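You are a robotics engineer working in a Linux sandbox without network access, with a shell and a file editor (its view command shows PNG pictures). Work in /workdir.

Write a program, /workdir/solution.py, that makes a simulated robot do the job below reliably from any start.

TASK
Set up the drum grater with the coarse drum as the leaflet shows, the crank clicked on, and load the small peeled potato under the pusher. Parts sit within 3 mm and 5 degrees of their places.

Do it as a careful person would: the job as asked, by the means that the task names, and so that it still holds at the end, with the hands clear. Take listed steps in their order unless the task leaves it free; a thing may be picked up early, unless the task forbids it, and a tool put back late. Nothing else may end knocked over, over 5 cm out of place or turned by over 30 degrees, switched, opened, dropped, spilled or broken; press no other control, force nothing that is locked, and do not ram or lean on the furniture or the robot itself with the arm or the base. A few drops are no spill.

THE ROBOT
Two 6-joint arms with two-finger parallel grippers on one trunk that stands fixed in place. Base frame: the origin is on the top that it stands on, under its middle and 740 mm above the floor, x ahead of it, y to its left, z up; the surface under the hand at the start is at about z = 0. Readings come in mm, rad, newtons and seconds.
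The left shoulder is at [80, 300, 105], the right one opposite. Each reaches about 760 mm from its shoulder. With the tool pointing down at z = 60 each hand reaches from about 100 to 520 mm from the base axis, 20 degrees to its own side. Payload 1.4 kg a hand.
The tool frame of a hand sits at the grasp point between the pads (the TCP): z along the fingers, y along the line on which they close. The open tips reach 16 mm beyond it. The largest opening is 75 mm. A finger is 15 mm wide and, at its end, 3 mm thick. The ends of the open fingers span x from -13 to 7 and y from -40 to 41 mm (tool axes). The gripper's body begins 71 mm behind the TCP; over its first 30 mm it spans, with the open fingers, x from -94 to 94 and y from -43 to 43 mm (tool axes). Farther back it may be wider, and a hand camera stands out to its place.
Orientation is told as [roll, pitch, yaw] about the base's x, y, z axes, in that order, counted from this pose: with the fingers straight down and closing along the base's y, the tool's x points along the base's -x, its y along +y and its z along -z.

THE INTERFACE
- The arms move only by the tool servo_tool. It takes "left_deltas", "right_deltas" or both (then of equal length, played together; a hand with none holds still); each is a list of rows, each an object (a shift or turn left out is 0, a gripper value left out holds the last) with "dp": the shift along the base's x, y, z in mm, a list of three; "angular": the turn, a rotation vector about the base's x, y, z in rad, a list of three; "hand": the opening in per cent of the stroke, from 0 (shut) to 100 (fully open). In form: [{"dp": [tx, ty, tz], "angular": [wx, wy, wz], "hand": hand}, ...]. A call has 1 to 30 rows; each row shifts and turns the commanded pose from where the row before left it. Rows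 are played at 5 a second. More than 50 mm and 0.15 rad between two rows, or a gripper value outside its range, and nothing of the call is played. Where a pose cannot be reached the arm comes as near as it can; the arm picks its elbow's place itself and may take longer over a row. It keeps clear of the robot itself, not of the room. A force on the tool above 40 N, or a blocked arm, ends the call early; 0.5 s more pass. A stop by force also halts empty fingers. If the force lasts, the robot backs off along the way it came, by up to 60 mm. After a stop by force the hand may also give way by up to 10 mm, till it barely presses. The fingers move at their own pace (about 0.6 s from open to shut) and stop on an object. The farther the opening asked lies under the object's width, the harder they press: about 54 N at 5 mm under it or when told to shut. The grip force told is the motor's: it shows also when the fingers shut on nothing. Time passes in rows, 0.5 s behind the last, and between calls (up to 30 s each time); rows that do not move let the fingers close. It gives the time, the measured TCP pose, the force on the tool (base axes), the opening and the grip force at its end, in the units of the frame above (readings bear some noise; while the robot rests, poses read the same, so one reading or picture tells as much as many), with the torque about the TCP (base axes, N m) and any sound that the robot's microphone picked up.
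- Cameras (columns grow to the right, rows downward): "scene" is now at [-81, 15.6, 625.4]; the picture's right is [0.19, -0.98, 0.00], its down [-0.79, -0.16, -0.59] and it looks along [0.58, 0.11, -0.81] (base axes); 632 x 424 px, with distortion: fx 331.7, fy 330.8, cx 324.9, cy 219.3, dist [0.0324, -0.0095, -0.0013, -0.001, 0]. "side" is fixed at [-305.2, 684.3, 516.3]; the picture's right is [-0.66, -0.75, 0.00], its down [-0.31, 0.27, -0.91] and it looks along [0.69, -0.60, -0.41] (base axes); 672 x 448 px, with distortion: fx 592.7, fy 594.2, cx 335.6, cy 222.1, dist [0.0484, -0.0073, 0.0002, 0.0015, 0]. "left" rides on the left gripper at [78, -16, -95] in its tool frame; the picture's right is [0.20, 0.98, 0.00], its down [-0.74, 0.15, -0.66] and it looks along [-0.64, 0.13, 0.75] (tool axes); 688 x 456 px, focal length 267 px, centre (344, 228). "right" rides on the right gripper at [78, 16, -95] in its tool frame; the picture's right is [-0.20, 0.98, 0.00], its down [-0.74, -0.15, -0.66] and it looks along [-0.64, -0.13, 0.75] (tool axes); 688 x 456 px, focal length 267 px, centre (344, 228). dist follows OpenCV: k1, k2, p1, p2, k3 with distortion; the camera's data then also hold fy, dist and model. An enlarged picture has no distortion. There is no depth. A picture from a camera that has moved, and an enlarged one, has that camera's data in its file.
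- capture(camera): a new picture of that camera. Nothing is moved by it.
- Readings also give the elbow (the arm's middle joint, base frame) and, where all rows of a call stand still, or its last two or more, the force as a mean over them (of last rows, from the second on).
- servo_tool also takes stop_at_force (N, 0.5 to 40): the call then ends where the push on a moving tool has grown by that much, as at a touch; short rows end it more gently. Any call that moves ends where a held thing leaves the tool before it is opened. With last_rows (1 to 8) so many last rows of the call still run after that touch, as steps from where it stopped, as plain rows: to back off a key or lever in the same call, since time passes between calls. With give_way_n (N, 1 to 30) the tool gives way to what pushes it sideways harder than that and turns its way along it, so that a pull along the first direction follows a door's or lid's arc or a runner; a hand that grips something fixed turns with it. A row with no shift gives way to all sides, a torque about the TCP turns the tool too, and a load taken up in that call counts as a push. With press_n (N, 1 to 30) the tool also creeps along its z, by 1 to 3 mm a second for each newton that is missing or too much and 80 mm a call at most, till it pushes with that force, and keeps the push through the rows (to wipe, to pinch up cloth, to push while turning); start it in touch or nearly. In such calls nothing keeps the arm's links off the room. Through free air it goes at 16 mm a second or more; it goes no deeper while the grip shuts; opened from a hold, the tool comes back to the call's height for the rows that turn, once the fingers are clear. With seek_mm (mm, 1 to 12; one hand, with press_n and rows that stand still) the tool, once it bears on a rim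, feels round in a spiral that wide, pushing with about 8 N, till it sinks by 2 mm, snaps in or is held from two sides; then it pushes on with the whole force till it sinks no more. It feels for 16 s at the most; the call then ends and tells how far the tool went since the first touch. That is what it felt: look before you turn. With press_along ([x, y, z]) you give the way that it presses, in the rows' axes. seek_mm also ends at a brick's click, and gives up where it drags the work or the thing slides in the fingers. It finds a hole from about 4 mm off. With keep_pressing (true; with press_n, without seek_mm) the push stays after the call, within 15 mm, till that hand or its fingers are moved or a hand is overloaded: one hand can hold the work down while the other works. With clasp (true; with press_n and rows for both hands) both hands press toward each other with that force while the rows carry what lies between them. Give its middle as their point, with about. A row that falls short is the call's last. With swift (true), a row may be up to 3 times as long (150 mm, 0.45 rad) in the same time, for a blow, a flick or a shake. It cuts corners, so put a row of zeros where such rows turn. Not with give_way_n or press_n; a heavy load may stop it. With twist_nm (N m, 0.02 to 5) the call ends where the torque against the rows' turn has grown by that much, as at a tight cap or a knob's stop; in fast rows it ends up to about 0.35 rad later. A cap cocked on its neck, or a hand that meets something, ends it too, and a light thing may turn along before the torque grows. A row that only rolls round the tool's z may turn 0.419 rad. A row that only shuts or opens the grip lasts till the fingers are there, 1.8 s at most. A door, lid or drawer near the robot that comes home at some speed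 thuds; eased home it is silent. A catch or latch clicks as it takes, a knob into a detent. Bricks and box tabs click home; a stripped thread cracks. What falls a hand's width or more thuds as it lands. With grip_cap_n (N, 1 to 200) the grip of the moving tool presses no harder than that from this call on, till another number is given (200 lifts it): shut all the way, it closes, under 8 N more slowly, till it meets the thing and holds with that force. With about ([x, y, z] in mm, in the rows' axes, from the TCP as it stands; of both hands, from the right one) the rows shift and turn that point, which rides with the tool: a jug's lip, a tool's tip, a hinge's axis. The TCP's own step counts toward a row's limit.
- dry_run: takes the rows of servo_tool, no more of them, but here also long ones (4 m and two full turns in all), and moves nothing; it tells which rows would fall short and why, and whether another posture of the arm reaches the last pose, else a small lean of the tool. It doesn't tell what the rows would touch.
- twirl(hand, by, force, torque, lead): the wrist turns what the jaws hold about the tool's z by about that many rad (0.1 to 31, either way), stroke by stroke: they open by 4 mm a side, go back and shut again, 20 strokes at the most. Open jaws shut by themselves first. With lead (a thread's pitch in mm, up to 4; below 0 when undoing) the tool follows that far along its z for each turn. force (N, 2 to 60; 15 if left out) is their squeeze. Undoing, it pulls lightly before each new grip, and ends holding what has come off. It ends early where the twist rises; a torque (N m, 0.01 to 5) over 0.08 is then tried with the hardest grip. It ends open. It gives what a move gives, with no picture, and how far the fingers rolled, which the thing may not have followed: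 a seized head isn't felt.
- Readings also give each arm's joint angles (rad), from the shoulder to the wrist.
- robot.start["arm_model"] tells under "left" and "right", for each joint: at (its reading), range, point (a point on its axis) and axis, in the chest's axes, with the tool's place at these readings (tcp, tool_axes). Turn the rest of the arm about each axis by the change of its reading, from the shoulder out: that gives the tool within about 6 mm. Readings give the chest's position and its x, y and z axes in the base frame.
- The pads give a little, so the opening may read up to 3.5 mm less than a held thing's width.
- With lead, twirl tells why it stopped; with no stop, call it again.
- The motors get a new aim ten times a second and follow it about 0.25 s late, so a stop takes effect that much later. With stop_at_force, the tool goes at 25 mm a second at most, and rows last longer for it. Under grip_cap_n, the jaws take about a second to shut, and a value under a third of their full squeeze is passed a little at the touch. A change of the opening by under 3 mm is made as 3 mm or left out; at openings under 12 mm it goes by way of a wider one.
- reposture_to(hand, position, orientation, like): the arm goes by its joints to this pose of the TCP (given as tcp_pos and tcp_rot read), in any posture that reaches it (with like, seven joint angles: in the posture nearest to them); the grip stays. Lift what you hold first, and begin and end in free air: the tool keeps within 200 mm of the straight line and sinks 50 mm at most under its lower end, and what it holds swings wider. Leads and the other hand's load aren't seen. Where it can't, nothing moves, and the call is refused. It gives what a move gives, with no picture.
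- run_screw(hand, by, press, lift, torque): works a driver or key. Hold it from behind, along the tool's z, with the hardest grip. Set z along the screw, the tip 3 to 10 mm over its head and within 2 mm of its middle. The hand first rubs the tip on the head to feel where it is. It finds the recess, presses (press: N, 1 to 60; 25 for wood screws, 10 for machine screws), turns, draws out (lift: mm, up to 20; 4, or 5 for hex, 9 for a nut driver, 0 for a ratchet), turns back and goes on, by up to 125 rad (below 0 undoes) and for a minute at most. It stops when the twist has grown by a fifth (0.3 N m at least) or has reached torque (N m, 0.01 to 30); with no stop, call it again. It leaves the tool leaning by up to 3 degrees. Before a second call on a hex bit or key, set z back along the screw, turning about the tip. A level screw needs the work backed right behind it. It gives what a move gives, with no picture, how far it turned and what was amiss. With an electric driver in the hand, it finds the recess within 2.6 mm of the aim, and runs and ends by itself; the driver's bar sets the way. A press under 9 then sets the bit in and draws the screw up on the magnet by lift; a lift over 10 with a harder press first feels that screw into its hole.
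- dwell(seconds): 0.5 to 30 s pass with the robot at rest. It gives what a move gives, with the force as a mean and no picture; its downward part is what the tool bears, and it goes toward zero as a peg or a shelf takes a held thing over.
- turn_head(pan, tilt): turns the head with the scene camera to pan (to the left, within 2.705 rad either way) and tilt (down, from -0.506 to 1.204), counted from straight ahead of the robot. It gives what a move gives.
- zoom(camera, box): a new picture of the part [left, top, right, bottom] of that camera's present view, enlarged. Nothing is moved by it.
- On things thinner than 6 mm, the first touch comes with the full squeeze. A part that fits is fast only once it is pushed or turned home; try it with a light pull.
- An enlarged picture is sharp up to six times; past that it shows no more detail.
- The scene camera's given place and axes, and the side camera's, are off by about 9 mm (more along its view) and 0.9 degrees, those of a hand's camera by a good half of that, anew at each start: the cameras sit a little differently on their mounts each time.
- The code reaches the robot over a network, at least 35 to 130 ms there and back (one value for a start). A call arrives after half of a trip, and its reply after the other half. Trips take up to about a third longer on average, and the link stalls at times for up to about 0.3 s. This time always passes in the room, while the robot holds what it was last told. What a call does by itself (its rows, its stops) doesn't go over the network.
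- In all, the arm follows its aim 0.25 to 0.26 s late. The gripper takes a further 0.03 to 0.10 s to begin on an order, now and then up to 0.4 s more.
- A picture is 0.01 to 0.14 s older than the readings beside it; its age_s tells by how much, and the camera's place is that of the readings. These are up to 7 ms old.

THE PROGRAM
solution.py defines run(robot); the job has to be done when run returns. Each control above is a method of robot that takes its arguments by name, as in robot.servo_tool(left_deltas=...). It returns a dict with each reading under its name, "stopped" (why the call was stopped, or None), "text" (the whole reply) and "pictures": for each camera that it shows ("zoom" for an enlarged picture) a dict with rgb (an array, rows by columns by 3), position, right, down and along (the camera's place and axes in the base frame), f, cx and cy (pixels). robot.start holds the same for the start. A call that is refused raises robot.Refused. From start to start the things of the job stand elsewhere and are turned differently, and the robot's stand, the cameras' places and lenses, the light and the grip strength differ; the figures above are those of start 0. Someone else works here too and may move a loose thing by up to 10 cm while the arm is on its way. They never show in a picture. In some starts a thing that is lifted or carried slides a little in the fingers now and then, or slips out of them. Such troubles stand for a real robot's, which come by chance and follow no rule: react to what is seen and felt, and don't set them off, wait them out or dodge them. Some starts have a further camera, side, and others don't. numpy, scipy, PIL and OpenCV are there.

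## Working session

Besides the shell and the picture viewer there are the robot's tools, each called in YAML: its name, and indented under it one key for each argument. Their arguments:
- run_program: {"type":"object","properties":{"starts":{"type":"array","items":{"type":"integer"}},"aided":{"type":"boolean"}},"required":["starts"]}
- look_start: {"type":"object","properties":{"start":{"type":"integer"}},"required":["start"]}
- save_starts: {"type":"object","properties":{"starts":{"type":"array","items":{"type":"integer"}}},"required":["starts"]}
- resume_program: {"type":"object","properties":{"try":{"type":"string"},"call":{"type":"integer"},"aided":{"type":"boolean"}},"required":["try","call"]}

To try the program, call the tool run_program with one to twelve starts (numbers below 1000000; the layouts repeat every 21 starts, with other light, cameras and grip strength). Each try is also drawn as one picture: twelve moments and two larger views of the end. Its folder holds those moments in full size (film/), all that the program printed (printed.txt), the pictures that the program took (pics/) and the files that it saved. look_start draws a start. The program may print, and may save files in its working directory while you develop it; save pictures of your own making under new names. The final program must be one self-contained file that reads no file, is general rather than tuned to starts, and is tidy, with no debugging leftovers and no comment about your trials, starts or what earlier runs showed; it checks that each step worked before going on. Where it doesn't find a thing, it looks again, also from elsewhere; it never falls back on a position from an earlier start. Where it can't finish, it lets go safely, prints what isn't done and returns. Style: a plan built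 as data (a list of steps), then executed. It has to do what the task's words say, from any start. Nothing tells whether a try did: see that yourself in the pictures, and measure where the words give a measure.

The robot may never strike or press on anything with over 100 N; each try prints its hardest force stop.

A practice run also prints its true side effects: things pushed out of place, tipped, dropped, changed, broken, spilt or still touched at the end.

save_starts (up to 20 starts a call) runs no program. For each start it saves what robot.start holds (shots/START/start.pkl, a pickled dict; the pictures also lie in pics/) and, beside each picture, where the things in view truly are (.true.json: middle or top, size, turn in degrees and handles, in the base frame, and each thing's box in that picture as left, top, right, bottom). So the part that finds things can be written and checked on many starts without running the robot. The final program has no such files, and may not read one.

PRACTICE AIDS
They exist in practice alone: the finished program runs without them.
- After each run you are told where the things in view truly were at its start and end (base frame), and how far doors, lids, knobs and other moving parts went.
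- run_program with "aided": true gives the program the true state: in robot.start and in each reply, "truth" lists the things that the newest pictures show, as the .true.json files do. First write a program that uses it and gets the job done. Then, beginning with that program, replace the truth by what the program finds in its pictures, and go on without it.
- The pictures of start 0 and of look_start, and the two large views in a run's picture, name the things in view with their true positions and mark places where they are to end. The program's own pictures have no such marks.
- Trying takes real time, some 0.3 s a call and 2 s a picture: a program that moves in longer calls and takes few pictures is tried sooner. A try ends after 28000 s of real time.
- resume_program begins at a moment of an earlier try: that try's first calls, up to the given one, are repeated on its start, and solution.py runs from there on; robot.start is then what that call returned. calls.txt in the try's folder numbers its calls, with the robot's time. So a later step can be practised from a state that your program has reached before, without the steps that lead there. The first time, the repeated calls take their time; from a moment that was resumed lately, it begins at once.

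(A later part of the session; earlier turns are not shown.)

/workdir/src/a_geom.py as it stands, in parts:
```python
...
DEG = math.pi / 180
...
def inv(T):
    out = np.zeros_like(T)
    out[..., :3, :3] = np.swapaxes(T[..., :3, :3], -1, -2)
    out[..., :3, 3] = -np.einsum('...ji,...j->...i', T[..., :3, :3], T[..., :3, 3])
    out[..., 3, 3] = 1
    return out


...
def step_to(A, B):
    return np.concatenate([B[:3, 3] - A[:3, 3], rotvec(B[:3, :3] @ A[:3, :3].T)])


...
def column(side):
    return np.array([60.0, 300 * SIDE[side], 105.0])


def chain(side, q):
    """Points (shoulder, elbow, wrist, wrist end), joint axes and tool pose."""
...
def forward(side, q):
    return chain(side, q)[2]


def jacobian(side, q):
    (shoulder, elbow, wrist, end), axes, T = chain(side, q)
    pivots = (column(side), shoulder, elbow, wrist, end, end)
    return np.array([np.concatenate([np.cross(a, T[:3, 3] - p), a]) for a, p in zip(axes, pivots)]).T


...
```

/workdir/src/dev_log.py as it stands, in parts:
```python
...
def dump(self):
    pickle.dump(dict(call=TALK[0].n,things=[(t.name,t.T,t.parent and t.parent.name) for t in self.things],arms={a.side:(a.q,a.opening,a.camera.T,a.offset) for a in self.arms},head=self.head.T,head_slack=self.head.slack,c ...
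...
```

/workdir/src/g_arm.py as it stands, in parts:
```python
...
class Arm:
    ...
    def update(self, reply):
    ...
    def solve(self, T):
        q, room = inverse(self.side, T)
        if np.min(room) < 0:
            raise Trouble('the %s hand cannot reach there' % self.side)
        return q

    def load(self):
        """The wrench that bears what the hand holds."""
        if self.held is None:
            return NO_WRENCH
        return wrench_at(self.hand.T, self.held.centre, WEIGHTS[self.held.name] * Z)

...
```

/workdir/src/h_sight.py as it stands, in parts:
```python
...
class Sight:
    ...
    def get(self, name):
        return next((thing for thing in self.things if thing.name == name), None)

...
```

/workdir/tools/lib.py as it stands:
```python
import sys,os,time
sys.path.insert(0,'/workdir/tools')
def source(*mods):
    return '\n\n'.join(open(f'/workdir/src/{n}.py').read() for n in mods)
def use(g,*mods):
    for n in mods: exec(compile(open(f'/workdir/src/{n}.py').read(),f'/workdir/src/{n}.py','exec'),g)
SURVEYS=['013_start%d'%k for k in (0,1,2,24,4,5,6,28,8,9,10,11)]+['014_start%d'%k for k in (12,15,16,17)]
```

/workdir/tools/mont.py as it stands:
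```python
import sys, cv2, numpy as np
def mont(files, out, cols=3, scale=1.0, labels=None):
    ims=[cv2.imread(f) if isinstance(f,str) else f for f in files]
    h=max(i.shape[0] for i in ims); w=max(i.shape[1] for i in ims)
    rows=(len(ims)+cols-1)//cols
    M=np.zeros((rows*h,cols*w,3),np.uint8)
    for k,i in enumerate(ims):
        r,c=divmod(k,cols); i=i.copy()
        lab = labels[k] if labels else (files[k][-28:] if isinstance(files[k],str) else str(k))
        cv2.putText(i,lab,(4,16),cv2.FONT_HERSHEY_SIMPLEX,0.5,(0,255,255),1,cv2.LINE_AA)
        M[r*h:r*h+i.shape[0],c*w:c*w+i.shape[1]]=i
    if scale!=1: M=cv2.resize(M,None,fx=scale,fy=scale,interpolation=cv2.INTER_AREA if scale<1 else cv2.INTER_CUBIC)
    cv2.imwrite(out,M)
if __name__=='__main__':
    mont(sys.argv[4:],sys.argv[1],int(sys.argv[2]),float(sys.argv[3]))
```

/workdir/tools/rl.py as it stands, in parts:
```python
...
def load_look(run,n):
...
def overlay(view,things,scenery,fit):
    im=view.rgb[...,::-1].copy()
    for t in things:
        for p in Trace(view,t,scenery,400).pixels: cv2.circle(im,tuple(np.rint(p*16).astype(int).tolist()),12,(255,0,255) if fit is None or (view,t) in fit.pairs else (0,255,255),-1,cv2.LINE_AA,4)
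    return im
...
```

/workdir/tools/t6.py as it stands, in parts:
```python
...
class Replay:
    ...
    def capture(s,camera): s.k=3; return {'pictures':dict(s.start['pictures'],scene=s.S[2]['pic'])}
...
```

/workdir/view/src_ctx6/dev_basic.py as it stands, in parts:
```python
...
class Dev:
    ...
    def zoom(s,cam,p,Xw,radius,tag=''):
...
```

View /workdir/view/a.png

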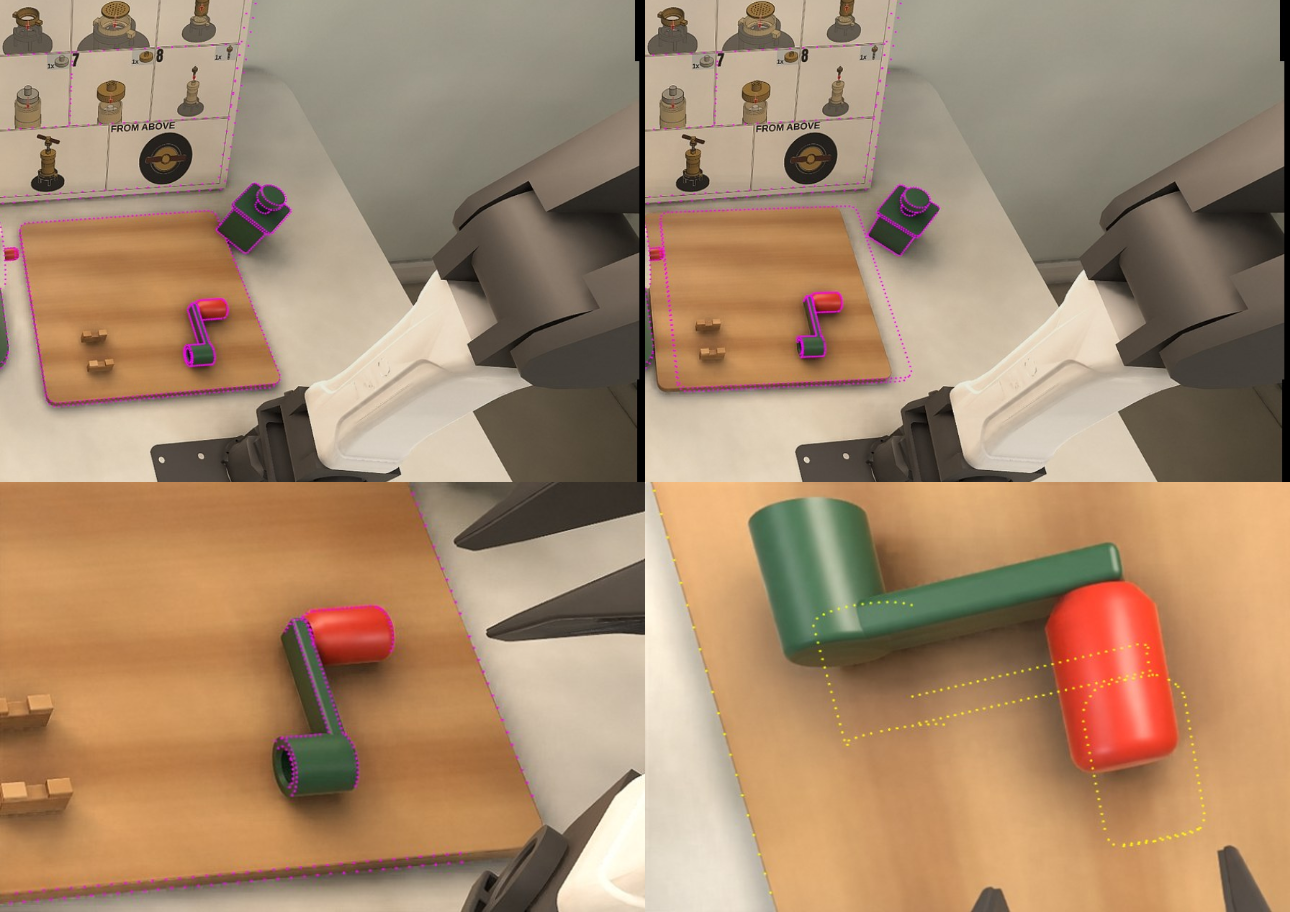

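```bash
cd /workdir/tools; export OMP_NUM_THREADS=1; cat > t17.py <<'E'
from rl import *
last=None
for f in sorted(glob.glob('/workdir/runs/026_start2/state*.pkl'))[:90]:
    st=pickle.load(open(f,'rb')); q,o,c,off=st['arms']['right']
    if last is None or np.abs(off-last).max()>0.006: print(f[-7:-4],np.round(off/DEG,1),np.round(q,2)); last=off
a=free,scenery,views,things,around=load_look('026_start2',69)
hand=[f for f in scenery if f.name=='right hand'][0]
ims=[overlay(v,things+[hand],scenery,None) for v in views]
cv2.imwrite('../view/a.png',np.hstack([cv2.resize(i,(790,530)) for i in ims]))
E
python t17.py
```

```text
001 [0. 0. 0. 0. 0. 0.] [-1.66 -0.1   1.56  1.31 -0.02 -0.  ]
002 [ 2.4 -1.5  2.5 -3.8 -1.8  3.2] [ 0.99  0.29  1.45  1.17  0.26 -0.9 ]
006 [ 2.6 -0.8  1.6 -2.2 -1.4  3.4] [ 1.09  0.13  1.63  1.24 -0.27  1.07]
007 [ 2.3 -1.1  2.  -3.  -1.6  3.1] [-1.65 -0.08  1.55  1.3   0.    0.  ]
023 [ 1.2 -2.5  1.9 -2.5 -1.3  1.9] [ 0.24 -0.12  2.21  0.64  0.71 -0.53]
030 [ 1.9 -1.6  2.  -2.9 -1.5  2.7] [-1.64 -0.1   1.55  1.3  -0.    0.  ]
031 [ 2.  -1.6  2.3 -2.7 -0.4  3.3] [ 1.58 -0.49  2.46  1.2  -0.24 -1.51]
033 [ 2.  -1.6  2.1 -2.9 -1.2  2.9] [-1.65 -0.11  1.55  1.31  0.01 -0.  ]
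034 [ 1.6 -2.3  2.  -2.7 -0.8  2.6] [ 0.56 -0.11  2.06  1.2   0.01  0.59]
038 [ 1.1 -3.1  1.9 -3.1 -1.   2.7] [ 0.2  -0.85  2.55 -0.38  0.91 -0.63]
040 [ 1.  -3.5  2.1 -3.1 -0.9  2.7] [ 0.19 -0.86  2.56 -0.39  0.92 -0.63]
042 [ 1.7 -2.1  2.2 -2.9 -1.   2.8] [-1.65 -0.11  1.55  1.3   0.01  0.02]
043 [ 1.3 -2.5  1.7 -2.3 -1.2  2. ] [ 0.27 -0.17  2.31  0.59  0.67 -0.52]
047 [ 1.6 -2.2  2.1 -2.8 -1.1  2.6] [-1.65 -0.1   1.55  1.3   0.    0.01]
048 [ 2.3 -2.6  1.5 -3.  -0.6  3. ] [ 1.68 -0.85  2.8   0.12 -0.78  0.49]
050 [ 2.8 -1.9  1.3 -1.9 -0.9  1.8] [ 1.52 -0.62  2.81 -0.15 -0.66  0.39]
052 [ 2.8 -0.1  1.1 -2.1 -1.7  2. ] [ 1.68 -0.81  2.8   0.12 -0.81  0.48]
053 [ 1.9 -1.9  1.9 -2.6 -1.1  2.6] [-1.64 -0.11  1.56  1.3  -0.01  0.01]
058 [ 1.8 -1.9  2.2 -3.1 -1.8  2.4] [ 0.51  0.2   1.54  1.13  0.44 -0.63]
063 [ 1.9 -1.9  1.9 -2.7 -1.2  2.6] [-1.65 -0.11  1.56  1.3   0.01  0.  ]
083 [ 0.7 -3.6  2.4 -2.6 -0.8  1.7] [ 0.14 -0.2   2.04  1.21  0.45  1.77]
084 [ 0.5 -3.2  2.2 -2.5 -0.8  1.2] [ 0.11 -0.23  2.13  1.06  0.53  1.73]
087 [ 1.7 -2.1  1.9 -2.7 -1.1  2.4] [-1.64 -0.1   1.54  1.32  0.01  0.01]
088 [ 1.1 -3.   2.1 -2.9 -1.   2. ] [ 0.11 -0.27  2.27  1.07  1.04 -1.39]
090 [ 1.6 -2.6  1.7 -2.6 -1.4  2.2] [ 0.33 -0.29  2.41  0.66  1.   -1.  ]
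```

View /workdir/view/a.png

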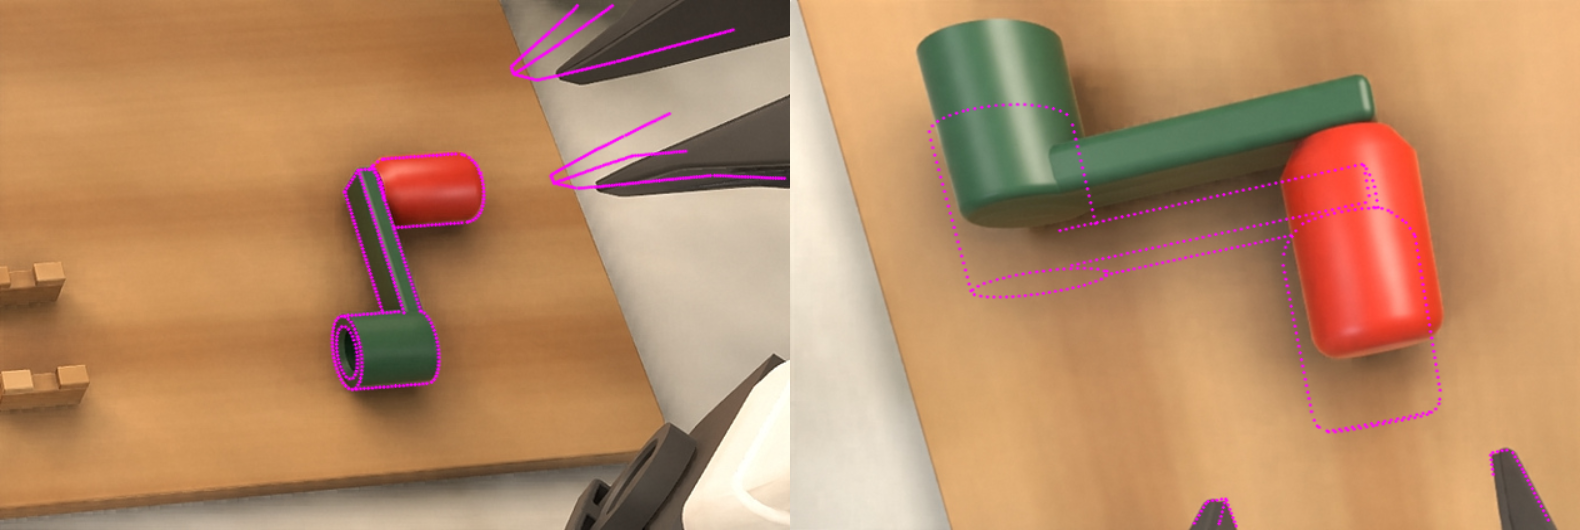

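```bash
cd /workdir/tools; export OMP_NUM_THREADS=1; cat > t18.py <<'E'
from lib import *
import pickle,glob,re
use(globals(),'a_geom','b_shape','c_parts')
def data(run):
    log=open('/workdir/runs/%s/log.txt'%run).read(); out={'left':[],'right':[]}
    for m in re.finditer(r'look (\d+) (.*?)\|',log):
        n=int(m.group(1)); st=pickle.load(open('/workdir/runs/%s/state%03d.pkl'%(run,n),'rb'))
        views=dict(v.split(':') for v in m.group(2).split())
        for side in out:
            sup={k:int(s) for k,s in re.findall(r'([a-z]+)(-?\d+)',views.get(side[0],''))}
            held=[t[0][:3] for t in st['things'] if t[2]==side+' hand']
            hs={k:int(s) for k,s in re.findall(r'([a-z]+)(-?\d+)',views.get('s',''))}
            good=[k for k,s in sup.items() if s>55 and (k not in held or hs.get(k,0)>55)]
            if good and min(sup.values())>35:
                q,o,c,off=st['arms'][side]; out[side].append((n,q-off,off,bool(held)))
    return out
def clusters(rows):
    cl=[]
    for r in rows:
        if cl and np.abs(cl[-1][1]-r[1]).max()<0.3: cl[-1]=r
        else: cl.append(r)
    return cl
if __name__=='__main__':
  for run in sys.argv[1:]:
    D=data(run)
    for side,rows in D.items():
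        cl=clusters(rows); print(run,side,len(rows),len(cl))
        for n,q,off,h in cl:
            T=forward(side,q); e=step_to(T,forward(side,q+off))
            print('  %3d'%n,np.round(q,1),'P',np.round(T[:3,3]).astype(int),'e',np.round(e[:3],1),np.round(e[3:]/DEG,1),'tool',np.round(e[3:]@T[:3,:3]/DEG,1),'off',np.round(off/DEG,1),int(h))
E
python t18.py 026_start2 | cut -c1-190
```

```text
026_start2 left 50 13
   13 [ 0.5 -0.2  2.1  0.9 -0.2  0.3] P [297 395  94] e [-0.1 -0.8 -3.3] [-1.   0.1  0.9] tool [ 0.6  0.1 -1.2] off [ 0.4  0.4  0.5 -0.5 -0.7 -0.7] 1
   17 [-0.7 -0.2  2.1  0.9 -0.1 -0.2] P [249 113 104] e [-0.5  3.  -3.2] [0.9 0.5 0.4] tool [-0.7  0.8 -0.3] off [ 0.2  0.4  0.2  0.4  0.4 -0.1] 0
   22 [-1.   0.5  1.1  0.6  0.  -0. ] P [ 342 -185  199] e [ 2.2  2.  -9.3] [1.4 0.4 0.3] tool [-0.5  1.4  0.1] off [ 0.2  0.9 -0.1  0.7  0.3  0.2] 1
   29 [-0.7 -0.2  1.6  1.  -0.6  0.6] P [242  30 266] e [-1.5  2.1 -3.9] [1.  0.5 0.3] tool [ 0.1  1.  -0.6] off [-0.2 -0.   0.3  0.6  0.6 -0.1] 0
   42 [-0.6  0.4  1.2  0.6 -1.  -1.6] P [ 353 -115  296] e [ 2.  -0.7 -6.3] [1.  0.8 0.6] tool [-0.5 -0.7 -1.1] off [-0.   0.4  0.3  0.4  0.7 -0.3] 1
   45 [-1.4 -0.5  2.8 -0.2 -0.2  1.7] P [144 -16 105] e [ 0.9  1.9 -7.7] [ 1.5 -0.3  0.3] tool [1.5 0.4 0.2] off [-0.1  0.9  0.3  0.3  0.7  0.3] 1
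   46 [-1.  -0.7  2.8  0.1 -0.5  1.9] P [188  25 127] e [-0.3  3.8 -7.8] [1.4 0.4 0.5] tool [ 1.4  0.2 -0.6] off [ 0.  -0.   0.6  0.9  0.6  0.2] 0
   57 [ 0.1 -0.4  2.3  1.4 -0.5  1.7] P [203 269  88] e [-0.2 -0.7 -1. ] [0.2 0.3 0.2] tool [ 0.2  0.2 -0.3] off [-0.6  0.1  0.1 -0.3  0.2 -0.8] 1
   61 [-1.3 -0.8  2.7  0.2  0.7  0.9] P [242 107 146] e [ 1.5  1.3 -4.9] [ 1.  -0.1 -0.2] tool [0.4 0.3 0.9] off [ 0.6  0.3  0.9 -0.8 -0.5  0.9] 1
   66 [-0.5 -0.6  2.6  0.1 -0.9  0.6] P [243  57 145] e [ 0.2  1.1 -4.2] [0.7 0.7 0.3] tool [ 0.1  0.7 -0.8] off [0.1 0.5 0.1 0.5 0.3 0.1] 0
   82 [-0.6 -0.5  2.6  0.  -0.8  0.6] P [241  47 145] e [-0.7  0.9 -4. ] [0.8 0.8 0.2] tool [ 0.2  0.8 -0.8] off [-0.1  0.3 -0.   0.8  0.4  0. ] 0
   98 [ 0.5 -0.3  2.4  1.   0.  -0.6] P [196 346  39] e [ 0.5  0.  -0.9] [-0.3 -0.2  0.6] tool [ 0.4  0.2 -0.6] off [ 0.4  0.1  0.2 -0.3 -0.4 -0.2] 0
  102 [-0.9 -0.6  2.5 -0.3 -0.3 -0. ] P [238 -15 265] e [ 0.7  0.2 -7. ] [ 1.   0.3 -0. ] tool [0.  1.1 0.1] off [ 0.1  0.4  0.4  0.4 -0.2  0.4] 1
026_start2 right 48 13
    5 [ 1.   0.4  1.5  1.   0.3 -1. ] P [267  32  63] e [-7.6  8.3 -2.7] [ 0.9 -2.1 -1. ] tool [ 2.5 -0.1  0.2] off [ 2.2 -1.3  2.6 -4.  -1.8  3. ] 0
    6 [ 1.   0.1  1.6  1.3 -0.2  1. ] P [222 -30 137] e [-7.6 10.  -2.3] [ 1.6 -2.  -0.9] tool [-1.2 -1.9  1.3] off [ 2.6 -0.8  1.6 -2.2 -1.4  3.4] 0
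   29 [ 0.2 -0.1  2.2  0.7  0.7 -0.6] P [ 310 -145   79] e [-2.3  3.6  2.3] [-0.2 -2.1 -0.6] tool [ 1.6 -1.  -1.1] off [ 1.3 -2.6  2.1 -2.8 -1.3  2. ] 0
   37 [ 0.6 -0.   2.   1.3  0.   0.6] P [ 212 -171   93] e [-0.2  5.  -4.1] [ 0.6 -2.9 -1.3] tool [-0.7 -2.9  1.4] off [ 1.5 -2.   2.1 -2.9 -1.   2.9] 1
   40 [ 0.2 -0.8  2.5 -0.3  0.9 -0.7] P [ 317 -136  309] e [-13.7   1.5   9.1] [ 2.2 -2.   0.5] tool [ 1.7 -2.4 -0.8] off [ 1.  -3.5  2.1 -3.1 -0.9  2.7] 1
   52 [ 1.6 -0.8  2.8  0.2 -0.8  0.4] P [149 -62 106] e [-8.9  4.5 -0.1] [2.4 0.5 0.6] tool [-1.4 -1.3  1.7] off [ 2.8 -0.1  1.1 -2.1 -1.7  2. ] 0
   62 [ 0.5  0.2  1.5  1.2  0.5 -0.7] P [344 -90 142] e [-3.   5.9  1.2] [-0.5 -2.3 -0.9] tool [ 2.4 -0.4 -0.3] off [ 1.8 -2.   2.2 -3.  -2.1  2.6] 0
   83 [ 0.1 -0.1  2.   1.3  0.5  1.7] P [ 293 -156  152] e [-2.9  0.7  2. ] [-0.3 -3.1 -0.8] tool [-3.1 -0.2 -0.7] off [ 0.7 -3.6  2.4 -2.6 -0.8  1.7] 1
   89 [ 0.2 -0.2  2.3  1.   1.1 -1.3] P [ 246 -144  111] e [-3.6  1.3 -0.2] [-0.8 -2.2 -0.1] tool [ 1.2  0.8 -1.8] off [ 1.2 -3.1  1.9 -2.7 -1.3  2.3] 0
   93 [ 0.3 -0.2  2.4  0.7  1.  -1. ] P [ 248 -113   92] e [-3.4  3.2  0.5] [-0.4 -1.9  0.3] tool [ 0.8  0.5 -1.8] off [ 1.6 -2.3  1.5 -2.4 -1.3  1.7] 0
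   94 [ 0.1 -0.2  2.2  1.1  1.1 -1.4] P [ 258 -153  119] e [-3.1  1.7 -0.1] [-1.1 -2.   0.4] tool [ 0.8  1.2 -1.8] off [ 1.3 -2.4  1.3 -2.1 -1.3  1.6] 0
  108 [ 0.1 -0.3  2.3  0.6 -0.9  0.8] P [ 337 -388  109] e [-0.  -0.4  5.2] [-0.6 -4.4 -1.3] tool [-0.6 -2.5  3.9] off [ 0.7 -2.3  2.  -2.4 -1.9  2. ] 1
  116 [ 0.7 -0.3  1.6  0.9  0.5 -0.4] P [243 -34 315] e [-5.9  7.3  2. ] [ 1.1 -0.6  0. ] tool [ 0.2 -1.2 -0.4] off [ 2.3 -1.   1.4 -2.6 -1.6  1.8] 1
```

```bash
cd /workdir/tools; export OMP_NUM_THREADS=1; cat > t19.py <<'E'
from t18 import *
from scipy.optimize import minimize
runs=['026_start1','026_start2','026_start6','026_start8','023_start0','023_start6','024_start2','024_start8','025_start1']
sets=[]
for run in runs:
    try: D=data(run)
    except Exception as e: print(run,e); continue
    for side,rows in D.items():
        cl=clusters(rows)
        if len(cl)>=4: sets.append((run,side,cl))
pickle.dump(sets,open('/workdir/view/sets.pkl','wb'))
for run,side,cl in sets:
    E=np.array([step_to(forward(side,q),forward(side,q+off)) for n,q,off,h in cl]); O=np.array([c[2] for c in cl])/DEG
    print(run,side,len(cl),'pos rms %.1f'%np.sqrt((E[:,:3]**2).sum(1).mean()),'rot rms %.1f'%(np.sqrt((E[:,3:]**2).sum(1).mean())/DEG),'mean',np.round(E.mean(0)*[1,1,1,57,57,57],1),'off',np.round(O.mean(0),1),'sd',np.round(O.std(0),1))
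E
python t19.py
```

```text
026_start1 left 13 pos rms 6.1 rot rms 3.7 mean [-2.2 -2.3 -3.1  0.8  1.3  2.6] off [-1.3  0.2  0.   0.2  3.4 -3.1] sd [0.2 0.3 0.2 0.5 0.4 0.4]
026_start1 right 7 pos rms 12.3 rot rms 4.4 mean [ 2.   4.4 -8.5 -2.5  1.5  2.2] off [ 2.4  1.9 -0.5  0.2 -2.5 -0.5] sd [1.  0.6 0.7 1.  0.4 1.1]
026_start2 left 13 pos rms 5.9 rot rms 1.2 mean [ 0.4  1.1 -4.9  0.7  0.3  0.3] off [ 0.1  0.3  0.3  0.2  0.2 -0. ] sd [0.3 0.3 0.2 0.5 0.5 0.4]
026_start2 right 13 pos rms 8.6 rot rms 2.8 mean [-4.8  4.   1.   0.4 -2.1 -0.4] off [ 1.6 -2.1  1.9 -2.7 -1.4  2.3] sd [0.7 1.  0.4 0.5 0.4 0.6]
026_start6 left 13 pos rms 12.8 rot rms 4.0 mean [-5.8 -4.7  7.3 -1.  -3.3  0.5] off [-2.2 -2.3  2.  -3.4  3.1 -0.7] sd [0.7 1.2 0.9 0.6 0.8 0.6]
026_start6 right 12 pos rms 11.4 rot rms 5.5 mean [ 2.5 -3.2 -4.7  1.5  2.9 -3.1] off [-1.8  1.8 -1.3  2.3  2.9  2.9] sd [0.6 0.6 0.7 0.5 0.6 0.3]
026_start8 left 10 pos rms 8.3 rot rms 2.8 mean [ 0.6  3.1 -5.3  0.2  2.   0.7] off [ 0.7  0.7 -0.   0.9 -1.1 -1.3] sd [0.3 0.3 0.3 0.7 0.6 0.3]
026_start8 right 9 pos rms 16.9 rot rms 5.5 mean [  4.9   1.9 -10.9  -0.8   4.5  -0.6] off [ 0.8  3.9 -2.5  3.1 -1.2  1.6] sd [1.2 0.3 0.7 1.4 0.6 1.2]
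023_start0 left 12 pos rms 4.7 rot rms 2.7 mean [ 0.2  1.4 -2.9 -0.2  1.2  1.7] off [ 0.   0.4 -0.1  0.5  0.4 -2.4] sd [0.3 0.3 0.4 0.4 0.4 0.3]
023_start0 right 9 pos rms 5.7 rot rms 1.9 mean [-2.9  1.9  1.7 -0.2 -1.3  0.8] off [ 0.6 -0.7  0.5 -0.8 -0.3 -0.5] sd [0.6 1.  0.6 0.6 0.5 0.3]
023_start6 left 7 pos rms 14.1 rot rms 3.8 mean [-7.1 -6.8  5.5 -1.2 -3.1  0. ] off [-2.4 -1.7  1.6 -3.3  3.  -0.7] sd [0.6 1.2 0.9 0.5 0.4 0.5]
023_start6 right 17 pos rms 11.6 rot rms 4.3 mean [ 0.9 -8.1 -5.5  0.2  2.6 -2.8] off [-2.4  0.1 -0.1  1.5  2.8  1.5] sd [0.4 0.7 0.5 0.5 0.4 0.4]
024_start2 left 4 pos rms 6.0 rot rms 1.4 mean [ 0.1  1.6 -5.1  0.6  0.3  0.7] off [ 0.1  0.3  0.4  0.1  0.3 -0.4] sd [0.2 0.2 0.2 0.5 0.3 0.7]
024_start2 right 5 pos rms 10.2 rot rms 3.4 mean [-4.6  2.8 -0.  -0.1 -1.6 -1.5] off [ 1.6 -1.9  1.5 -2.5 -1.7  3.2] sd [1.1 1.  0.5 0.8 0.4 0.2]
```

```bash
cd /workdir/tools; export OMP_NUM_THREADS=1; cat > t20.py <<'E'
from lib import *
import pickle
use(globals(),'a_geom')
from scipy.optimize import minimize
sets=pickle.load(open('/workdir/view/sets.pkl','rb'))
Q0=np.array([0.009,0.44,1.332,1.382,0,0.016])
def feats(side,q,h):
    J=jacobian(side,q); T=forward(side,q); R=T[:3,:3]; O=np.zeros((3,3)); I=np.eye(3)
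    (sh,el,wr,en),ax,_=chain(side,q)
    masses=[((sh+el)/2,1.2),((el+wr)/2,1.0),(en,0.6),(T[:3,3]-90*R[:,2],0.7)]
    piv=(column(side),sh,el,wr,en,en); first=(0,0,1,2,3,3)
    tau=np.array([sum(m*9.81*np.cross(p-piv[j],-Z)@ax[j] for p,m in masses[first[j]:]) for j in range(6)])
    J0=jacobian(side,Q0)
    F={'off':J*DEG,'null0':J@np.linalg.inv(J0)[:,3:]*DEG,'pos0':J@np.linalg.inv(J0)[:,:3],'baserot':np.vstack([O,I])*DEG,'toolrot':np.vstack([O,R])*DEG,'basepos':np.vstack([I,O]),'toolpos':np.vstack([R,O]),
       'sag':J*tau/np.array([80,80,80,10,10,10.])/1e3,'lin':J*(q-Q0)*DEG,'sin':np.hstack([J*np.sin(q),J*np.cos(q)])*DEG,'sin2':np.hstack([J*np.sin(2*q),J*np.cos(2*q)])*DEG,
       'world':np.vstack([np.cross(I,T[:3,3]-np.array([300,0,100])).T,I])*DEG}
    N={'njoint':J*DEG,'npos':np.vstack([I,O]),'nrot':np.vstack([O,I])*DEG}
    return F,N
DATA=[]
for run,side,cl in sets:
    fs=[feats(side,q,h) for n,q,off,h in cl]; y=np.concatenate([step_to(forward(side,q),forward(side,q+off)) for n,q,off,h in cl])
    K={k:(lambda A:A@A.T)(np.vstack([f[0][k] for f in fs])) for k in fs[0][0]}
    from scipy.linalg import block_diag
    K.update({k:block_diag(*[f[1][k]@f[1][k].T for f in fs]) for k in fs[0][1]})
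    DATA.append((y,K))
def nll(p,names):
    t=0
    for y,K in DATA:
        C=sum(np.exp(2*v)*K[k] for v,k in zip(p,names))+np.diag(np.tile([.09]*3+[(0.05*DEG)**2]*3,len(y)//6))
        L=np.linalg.cholesky(C); a=np.linalg.solve(L,y); t+=0.5*a@a+np.log(np.diag(L)).sum()
    return t
def loo(p,names):
    E=[]
    for y,K in DATA:
        C=sum(np.exp(2*v)*K[k] for v,k in zip(p,names))+np.diag(np.tile([.09]*3+[(0.05*DEG)**2]*3,len(y)//6))
        for i in range(1,len(y)//6):
            a,b=slice(0,6*i),slice(6*i,6*i+6); E.append(y[b]-C[b,a]@np.linalg.solve(C[a,a],y[a]))
    E=np.array(E); d=np.linalg.norm(E[:,:3],axis=1)
    return 'seq pos rms %.1f p90 %.1f max %.1f rot rms %.2f'%(np.sqrt((d**2).mean()),np.percentile(d,90),d.max(),np.sqrt((E[:,3:]**2).sum(1).mean())/DEG)
for names in (['off','njoint'],['off','njoint','npos','nrot'],['off','null0','njoint','npos','nrot'],['off','baserot','njoint','npos','nrot'],['off','toolrot','njoint','npos','nrot'],['off','null0','lin','njoint','npos','nrot'],list(DATA[0][1])):
    r=minimize(nll,np.zeros(len(names))-0.5,args=(names,),method='L-BFGS-B',bounds=[(-5,3)]*len(names))
    print('%.1f'%r.fun,{k:round(float(np.exp(v)),2) for k,v in zip(names,r.x)},loo(r.x,names))
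E
python t20.py
```

```text
-924.4 {'off': 1.76, 'njoint': 0.64} seq pos rms 6.1 p90 9.6 max 20.6 rot rms 1.21
-975.6 {'off': 1.72, 'njoint': 0.39, 'npos': 1.94, 'nrot': 0.24} seq pos rms 6.1 p90 10.1 max 19.0 rot rms 1.15
-1005.0 {'off': 0.59, 'null0': 1.83, 'njoint': 0.39, 'npos': 1.95, 'nrot': 0.23} seq pos rms 6.2 p90 9.5 max 19.6 rot rms 1.14
-1057.7 {'off': 1.65, 'baserot': 0.49, 'njoint': 0.37, 'npos': 1.74, 'nrot': 0.04} seq pos rms 5.8 p90 9.0 max 19.3 rot rms 1.07
-981.5 {'off': 1.69, 'toolrot': 0.17, 'njoint': 0.38, 'npos': 1.95, 'nrot': 0.22} seq pos rms 6.1 p90 9.5 max 19.0 rot rms 1.15
-1052.2 {'off': 0.52, 'null0': 1.77, 'lin': 0.52, 'njoint': 0.27, 'npos': 1.75, 'nrot': 0.34} seq pos rms 5.4 p90 8.1 max 17.7 rot rms 1.16
-1263.5 {'off': 0.79, 'null0': 1.64, 'pos0': 0.02, 'baserot': 0.33, 'toolrot': 0.1, 'basepos': 3.47, 'toolpos': 0.46, 'sag': 0.08, 'lin': 0.27, 'sin': 0.01, 'sin2': 0.01, 'world': 0.41, 'njoint': 0.2, 'npos': 0.64, 'nrot': 0.26} seq pos rms 4.1 p90 7.6 max 15.8 rot rms 1.01
```

```bash
cd /workdir/tools; export OMP_NUM_THREADS=1; python - <<'E'
s=open('t20.py').read()
i=s.index("for names in (")
s=s[:i]+'''N=['njoint','npos','nrot']
for names in (['off','null0','basepos']+N,['off','null0','basepos','world']+N,['off','null0','basepos','baserot']+N,['off','null0','basepos','world','lin']+N,['off','null0','basepos','world','baserot']+N,['off','null0','basepos','world','njoint'],['off','null0','basepos','world','lin','njoint']):
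    r=minimize(nll,np.zeros(len(names))-0.5,args=(names,),method='L-BFGS-B',bounds=[(-5,3)]*len(names))
    print('%.1f'%r.fun,{k:round(float(np.exp(v)),2) for k,v in zip(names,r.x)},loo(r.x,names))
names=['off','null0','basepos','world','njoint','npos','nrot']; sg=dict(off=.8,null0=1.6,basepos=3.5,world=.45,njoint=.3,npos=.8,nrot=.3)
for (y,K),(run,side,cl) in zip(DATA,sets):
    C=sum(sg[k]**2*K[k] for k in names); a=np.linalg.solve(C,y); fs=[feats(side,q,h) for n,q,off,h in cl]
    print(run,side,*[str(np.round(sg[k]**2*np.vstack([f[0][k] for f in fs]).T@a,1)) for k in ('basepos','world','null0','off')])
'''
open('t21.py','w').write(s)
E
python t21.py
```

```text
-1161.8 {'off': 0.81, 'null0': 1.54, 'basepos': 4.05, 'njoint': 0.32, 'npos': 0.64, 'nrot': 0.29} seq pos rms 4.7 p90 8.1 max 16.0 rot rms 1.08
-1204.6 {'off': 0.95, 'null0': 1.53, 'basepos': 4.0, 'world': 0.47, 'njoint': 0.24, 'npos': 0.83, 'nrot': 0.3} seq pos rms 4.3 p90 7.6 max 14.9 rot rms 1.02
-1218.1 {'off': 0.86, 'null0': 1.51, 'basepos': 4.27, 'baserot': 0.47, 'njoint': 0.3, 'npos': 0.41, 'nrot': 0.24} seq pos rms 4.4 p90 7.9 max 15.8 rot rms 1.02
-1237.7 {'off': 0.86, 'null0': 1.58, 'basepos': 3.62, 'world': 0.49, 'lin': 0.31, 'njoint': 0.19, 'npos': 0.93, 'nrot': 0.29} seq pos rms 4.2 p90 7.4 max 14.5 rot rms 1.01
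-1229.8 {'off': 0.9, 'null0': 1.53, 'basepos': 3.93, 'world': 0.37, 'baserot': 0.41, 'njoint': 0.27, 'npos': 0.45, 'nrot': 0.26} seq pos rms 4.2 p90 7.7 max 15.4 rot rms 1.01
-1156.1 {'off': 0.81, 'null0': 1.67, 'basepos': 3.57, 'world': 0.39, 'njoint': 0.43} seq pos rms 4.7 p90 8.0 max 16.0 rot rms 1.04
-1174.0 {'off': 0.73, 'null0': 1.68, 'basepos': 3.44, 'world': 0.37, 'lin': 0.31, 'njoint': 0.4} seq pos rms 4.5 p90 7.7 max 15.7 rot rms 1.04
026_start1 left [-0.8 -0.2  0.6] [ 0.2 -0.6  0.1] [2.5 0.2 2. ] [-0.1  0.2  0.1 -0.   0.3 -0.6]
026_start1 right [ 6.9  5.  -3.9] [-0.1 -0.6  0.2] [-1.7  1.1  2.4] [-0.1 -0.1  0.8  1.1 -0.8 -0.7]
026_start2 left [1.2 0.2 0.6] [ 0.1 -0.7 -0.1] [-0.1  0.2  0.4] [ 0.1  0.3  0.4  0.2 -0.  -0.1]
026_start2 right [-4.9 -1.4  0.9] [-0.3 -0.6 -0.1] [-0.9 -1.2 -1.1] [ 0.7  0.5 -0.6 -1.3  0.3  0.4]
026_start6 left [-7.2 -0.   1.4] [-0.1 -0.4  0.5] [ 1.7 -1.2 -0.7] [-0.5  0.5 -0.9 -1.5  0.3  0.1]
026_start6 right [ 1.2 -3.1 -1. ] [-0.4 -0.2  0.3] [ 2.1  1.3 -3.8] [-0.2  0.5  0.6  0.5  0.9  1. ]
026_start8 left [1.2 0.9 1.9] [-0.  -0.8 -0.1] [-0.8  0.5  1.8] [ 0.1  0.5  0.6  0.3 -0.4 -0.5]
026_start8 right [ 9.4  2.5 -2.1] [-0.1 -0.6  0.5] [-1.   2.  -0.4] [-0.4  0.   1.5  1.8 -0.4  0.1]
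023_start0 left [ 0.5  0.8 -0.1] [ 0.1 -0.5 -0.1] [0.4 0.5 2.2] [-0.   0.1  0.2  0.2 -0.2 -0.6]
023_start0 right [-3.5 -1.1 -1. ] [-0.5 -0.2 -0.2] [ 0.2 -0.3  0.6] [ 0.2  0.3 -0.4 -0.7  0.1 -0.1]
023_start6 left [-7.3  0.4  1. ] [ 0.3 -0.3  0.4] [ 1.6 -1.3 -0.7] [-0.6  0.7 -0.9 -1.8  0.2  0.1]
023_start6 right [ 1.1 -3.2 -0.8] [-0.1 -0.4  0.1] [ 2.4  1.3 -3.3] [-0.6 -0.1  0.5  0.9  0.7  0.8]
024_start2 left [ 2.1 -0.3 -0.8] [ 0.  -0.6 -0.1] [-0.   0.3  0.5] [ 0.2  0.1  0.4  0.4  0.  -0.1]
024_start2 right [-6.6 -2.4 -3.6] [-0.5  0.1 -0.2] [-1.4 -1.  -1.6] [ 0.8  0.2 -0.9 -1.2  0.2  0.6]
```

```bash
cd /workdir/tools; export OMP_NUM_THREADS=1; python - <<'E'
s=open('t20.py').read()
i=s.index("for names in (")
s=s[:i].replace("F={'off':J*DEG,","F={'offc':(J-np.vstack([J0[:3],np.zeros((3,6))]))*DEG,**{'c%d'%j:((J-np.vstack([J0[:3],np.zeros((3,6))]))*DEG)[:,j:j+1] for j in range(6)},**{'o%d'%j:J[:,j:j+1]*DEG for j in range(6)},'off':J*DEG,")+'''N=['njoint','npos','nrot']
for names in (['offc']+N,['offc','world']+N,['offc','null0','world']+N,['offc','off','basepos','null0','world']+N,['c%d'%j for j in range(6)]+['o%d'%j for j in range(6)]+['null0','basepos','world']+N):
    r=minimize(nll,np.zeros(len(names))-0.5,args=(names,),method='L-BFGS-B',bounds=[(-5,3)]*len(names))
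    print('%.1f'%r.fun,{k:round(float(np.exp(v)),2) for k,v in zip(names,r.x)},loo(r.x,names))
'''
open('t21.py','w').write(s)
E
python t21.py
```

```text
-1105.2 {'offc': 1.5, 'njoint': 0.39, 'npos': 0.27, 'nrot': 0.35} seq pos rms 5.0 p90 8.2 max 11.9 rot rms 1.22
-1186.9 {'offc': 1.57, 'world': 0.47, 'njoint': 0.32, 'npos': 0.64, 'nrot': 0.28} seq pos rms 4.3 p90 7.5 max 12.2 rot rms 1.05
-1195.1 {'offc': 0.98, 'null0': 1.43, 'world': 0.46, 'njoint': 0.32, 'npos': 0.6, 'nrot': 0.27} seq pos rms 4.4 p90 7.3 max 12.6 rot rms 1.06
-1237.1 {'offc': 0.91, 'off': 0.31, 'basepos': 0.01, 'null0': 1.46, 'world': 0.43, 'njoint': 0.23, 'npos': 0.84, 'nrot': 0.32} seq pos rms 3.8 p90 6.4 max 11.2 rot rms 1.01
-1277.2 {'c0': 0.01, 'c1': 0.01, 'c2': 0.01, 'c3': 2.01, 'c4': 0.73, 'c5': 2.07, 'o0': 0.17, 'o1': 0.52, 'o2': 0.01, 'o3': 0.01, 'o4': 0.01, 'o5': 0.02, 'null0': 0.97, 'basepos': 0.01, 'world': 0.44, 'njoint': 0.21, 'npos': 0.91, 'nrot': 0.34} seq pos rms 3.5 p90 5.5 max 11.6 rot rms 0.99
```

```bash
cd /workdir; python - <<'E'
import re,collections
for run in ['026_start1','026_start2','026_start6','026_start8','023_start0']:
    log=open('runs/%s/log.txt'%run).read(); tot=0; bad=[]
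    for m in re.finditer(r'look (\d+) (.*?)\|(.*)',log):
        things=re.findall(r'([a-z]{3}) ',m.group(3)); tot+=1
        b=[v[0]+':'+k+s for v in m.group(2).split() for k,s in re.findall(r'([a-z]+)(-?\d+)',v[2:]) if k in things and int(s)<40]
        if b: bad.append(m.group(1)+'='+','.join(b))
    print(run,tot,' '.join(bad))
E
```

```text
026_start1 70 44=r:pin6 45=r:pin8 46=r:pin5 47=r:pin3 48=r:hou4,r:pin3 67=s:cra0,r:cra0
026_start2 103 69=r:cra3 70=r:cra3 71=r:cra11 72=r:cra12 75=r:cra7 76=r:cra4 77=r:cra7 78=r:cra6 79=r:cra3 98=s:pot34 109=l:pus11 110=l:pus14 111=l:pus12 112=l:pus15 113=l:pus12 114=l:pus11 115=l:pus12 116=l:pus5 117=s:pus35,l:pus0,r:pus6
026_start6 200 51=l:bas37 52=l:bas37 56=l:bas38 65=l:bas39 66=l:bas39 75=l:bas36 80=l:bas37 84=l:bas39 127=l:bas38 128=l:bas39
026_start8 81 23=r:bas5,r:hou-5 50=l:hou32 51=l:hou38 54=r:pin13 55=r:pin9 56=r:pin10 57=r:hou9,r:pin3 59=r:pin5 60=r:pin3 61=r:pin4 62=r:hou9,r:pin2 79=r:cra27 80=s:cra39 81=s:cra37 82=s:cra36 83=s:cra20
023_start0 110 2=s:bas0,l:bas0 29=s:bow26 110=r:pot16
```

```bash
cd /workdir/tools; export OMP_NUM_THREADS=1; cat t13.py; awk '/fit bowl/{c++} c==1' ../runs/026_start6/log.txt | cut -c1-200 | sed -n 1,28p
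```

```text
from lib import *
import pickle
use(globals(),'a_geom','b_shape','c_parts','d_view','e_fit','f_space')
run=sys.argv[1]
for n in sys.argv[2:]:
    st=pickle.load(open('/workdir/runs/%s/state%03d.pkl'%(run,int(n)),'rb'))
    th=[Frame(k,T,SHAPES[k]) for k,T,p in st['things']]+[TRUNK]
    for side,(q,op,C,off) in st['arms'].items():
        if abs(abs(q[0])-1.65)<0.1 and abs(q[1]+0.1)<0.1: continue
        L=link_centres(side,q); H=forward(side,q); P=apply(H,np.concatenate(hand_skin(side,round(op))))
        out=[]
        for t in th:
            a=t.shape.height_over(apply(inv(t.T),L),200)-LINK_RADII; b=t.shape.height_over(apply(inv(t.T),P),200)
            if min(a.min(),b.min())<45: out.append('%s link%d %.0f hand %.0f'%(t.name,a.argmin(),a.min(),b.min()))
        print(n,side,np.round(q,2),'tcp',np.round(H[:3,3]),'z',np.round(H[:3,2],2),'x',np.round(H[:3,0],2),'own %.0f'%own_clearance(P[None],L[None])[0],out)
        if os.environ.get('V'): print(np.round(L))
[24 14s 74r] fit bowl
  . [1.3 1.4 1.3 1.3]
  [24 14s 75r] pick left bowl grip([48.  0. 36.] w2 back63)
    [29 57s 99r] look 2 s:boa66,bow66 l:boa69,bas61,bow69 | bow 7.3/4.5
    [31 57s 101r] look 3 s:boa65,bow65 l:boa46,bas68,bow76 | bow 0.4/0.2
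    . (1.1) (1.2) (0.7) (0.8) (0.7)
    [38 63s 105r] look 4 s:boa68,bow71 l:boa63,bow76 | bow 1.6/0.2
    . (1.2) (1.7) (0.9) (0.6) (0.6) (0.6) (0.6)
    [47 71s 111r] look 5 s:boa68,bow67 l:bow75 | bow 3.2/1.1
    . (3.1 F0) (2.5 F1) (2.6 F1) (1.0) (1.0) (1.0) (0.9) (1.1) (0.8) (0.7)
    [59 81s 118r] look 6 s:boa70,bow69 l:bow76 | bow 0.3/0.2
    . opening 4.2
    [63 86s 125r] look 7 s:boa68,bow71 l:bow82 | bow 2.7/2.1
  . seat 1.3
  [63 86s 125r] insert left
    [68 94s 137r] look 8 s:boa73,bas53 l:boa84,bas40,bow58 | bow 0.5/0.4 bas 13.7/2.8
    . (7.0 F2) (6.8 F3) (6.8 F4)
    [73 98s 145r] look 9 s:boa74,bas59 l:boa76,boa0,bas44,bow58 | bow 0.1/0.2 bas 1.6/0.6
    . off 6.2 2.1 (6.5 F4) (4.0 F6) (3.9 F6) (3.8 F6)
    [78 103s 152r] look 10 s:boa74,bas58 l:boa77,boa0,bas43,bow59 | bow 0.1/0.1 bas 0.6/0.1
    . off 3.1 1.4 (3.3 F6) (3.5 F5) (3.3 F5)
    [82 106s 158r] look 11 s:boa73,bas58 l:boa77,boa1,bas44,bow59 | bow 0.1/0.0 bas 0.7/0.1
    . off 2.5 1.5 (2.8 F5) (2.7 F3) (2.5 F4)
    [86 109s 163r] look 12 s:boa73,bas58 l:boa84,bas45,bow60 | bow 0.1/0.0 bas 0.3/0.1
    . off 2.3 1.5 8.3/0/4 8.1/0/5 left 7.4
    [92 113s 171r] look 13 s:boa73,bas60 l:boa83,bas44,bow60 | bow 0.2/0.0 bas 1.3/0.2
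    . (2.9 F3) (2.9 F2) (2.5 F2)
    [97 117s 178r] look 14 s:boa73,bas59 l:boa85,bas43,bow60 | bow 0.1/0.0 bas 0.5/0.2
```

```bash
cd /workdir/tools; export OMP_NUM_THREADS=1; python t13.py 026_start6 8 12; python mont.py ../view/a.png 2 1 ../runs/026_start6/v012_*.jpg
```

```text
8 left [-1.25  0.31  1.78  0.44  0.26 -0.13] tcp [ 236. -109.   69.] z [ 0.42 -0.45 -0.79] x [-0.37  0.71 -0.6 ] own 226 ['base link10 99 hand 27', 'bowl link10 104 hand 0']
12 left [-1.23  0.31  1.82  0.36  0.23 -0.12] tcp [ 242. -111.   60.] z [ 0.41 -0.48 -0.78] x [-0.37  0.69 -0.62] own 230 ['base link10 90 hand 24', 'bowl link10 104 hand 0']
```

View /workdir/view/a.png

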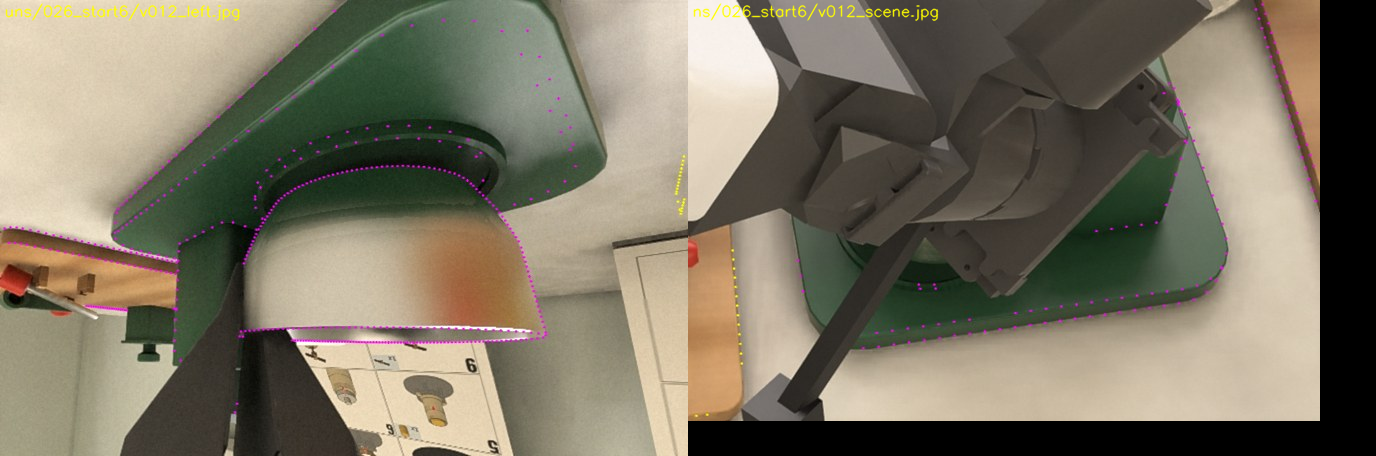

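```bash
cd /workdir; cat > solution.py <<'E'
def run(robot):
    print(robot.start['text'][:900])
    for cam in ('side','right','scene'):
        try: robot.capture(camera=cam)
        except Exception as e: print(e)
    for pan,tilt in ((-0.1,0.95),):
        robot.zoom(camera='scene',box=[230,110,440,260])
E
sed -n 70,76p runs/026_start6/calls.txt | cut -c1-150
```

```text
70 97.7 s servo_tool
71 98.5 s servo_tool
72 98.7 s zoom
73 98.8 s zoom
74 101.0 s servo_tool
75 101.8 s servo_tool
76 102.7 s servo_tool
```

resume_program:
  try: "026_start6"
  call: 84

```text
start 6: the program ran to its end; ended at 109 s after 4 calls; force stops 0; side effects: dg bowl is still touched; picture: runs/027_start6/film.png
truly, at the start (base frame, mm): drum grater base middle [280.0, -124.0, 52.0], turned -87.0 degrees; small steel bowl middle [356.0, 196.0, 35.0], turned -90.0 degrees; grater housing middle [414.0, -216.0, 31.0], turned 15.0 degrees; locking pin middle [232.0, -330.0, 31.0], turned -88.0 degrees; coarse grating drum middle [253.0, 66.0, 41.0], turned 90.0 degrees; small peeled potato middle [163.0, 200.0, 21.0], turned 114.0 degrees; potato pusher middle [388.0, -474.0, 47.0], turned 162.0 degrees; grater crank middle [247.0, -453.0, 21.0], turned -1.0 degrees; orange napkin middle [274.0, 369.0, 17.0], its own corners [[375.0, 437.0, 1.0], [328.0, 362.0, 1.0], [208.0, 280.0, 1.0], [163.0, 383.0, 1.0]], 28% lying open; sev press leaflet middle [584.0, -326.0, 133.0], turned -90.0 degrees; housing board middle [302.0, -396.0, 13.0], turned -91.0 degrees; drum grater leaflet middle [558.0, 183.0, 133.0], turned -87.0 degrees; drum board middle [308.0, 124.0, 12.0], turned -90.0 degrees; fine grating drum middle [358.0, 66.0, 41.0], turned 90.0 degrees
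truly, at the end (base frame, mm): drum grater base middle [280.0, -124.0, 52.0], turned -87.0 degrees; small steel bowl middle [284.0, -94.0, 43.0], turned -63.0 degrees; grater housing middle [414.0, -216.0, 31.0], turned 15.0 degrees; locking pin middle [232.0, -330.0, 31.0], turned -88.0 degrees; coarse grating drum middle [253.0, 66.0, 41.0], turned 90.0 degrees; small peeled potato middle [163.0, 200.0, 21.0], turned 114.0 degrees; potato pusher middle [388.0, -474.0, 47.0], turned 162.0 degrees; grater crank middle [247.0, -453.0, 21.0], turned -1.0 degrees; fine grating drum middle [358.0, 66.0, 41.0], turned 90.0 degrees; drum board middle [308.0, 124.0, 12.0], turned -90.0 degrees; housing board middle [302.0, -396.0, 13.0], turned -91.0 degrees; sev press leaflet middle [584.0, -326.0, 133.0], turned -90.0 degrees; drum grater leaflet middle [558.0, 183.0, 133.0], turned -87.0 degrees
time_s: 108.7
left_tcp_pos: [251.4, -105.7, 49.7]
left_tcp_rot: [0.099, -0.616, -1.061]
left_ft_force: [-1.5, 3.3, 0.4]
left_ft_torque: [-0.07, -0.01, 0.14]
left_opening: 4.2
left_finger_force: 59.9
left_joint angles: [1.182, 0.349, 0.0, 1.794, 0.396, 1.74, 0.099]
left_elbow: [102.1, 198.1, 353.0]
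right_tcp_pos: [33.2, -574.0, 216.6]
right_tcp_rot: [-0.016, -0.38, -1.642]
right_ft_force: [0.0, -0.4, 0.0]
right_ft_torque: [-0.02, 0.0, 0.02]
right_opening: 11.9
right_finger_force: 0.0
right_joint angles: [-1.662, -0.11, 0.0, 1.562, 1.311, 1.58, -0.017]
right_elbow: [61.0, -291.0, 367.1]
left joints allow a turn about the tool's z of: [2.094, -1.92]
chest position: [0.1, 0.0, 104.9]
chest axes: [[1.0, 0.0, 0.0], [0.0, 1.0, 0.0], [0.0, 0.0, 1.0]]
head pan, tilt: [-0.098, 0.948]
```

```bash
cd /workdir; ls runs/027_start6 runs/027_start6/pics | tail -14; cd tools; python mont.py ../view/a.png 2 1.1 $(ls ../runs/027_start6/pics/*.png | tail -4)
```

```text
film.png
pics
printed.txt
solution.py

runs/027_start6/pics:
100_side.json
100_side.png
101_right.json
101_right.png
102_scene.json
102_scene.png
103_zoom.json
103_zoom.png
```

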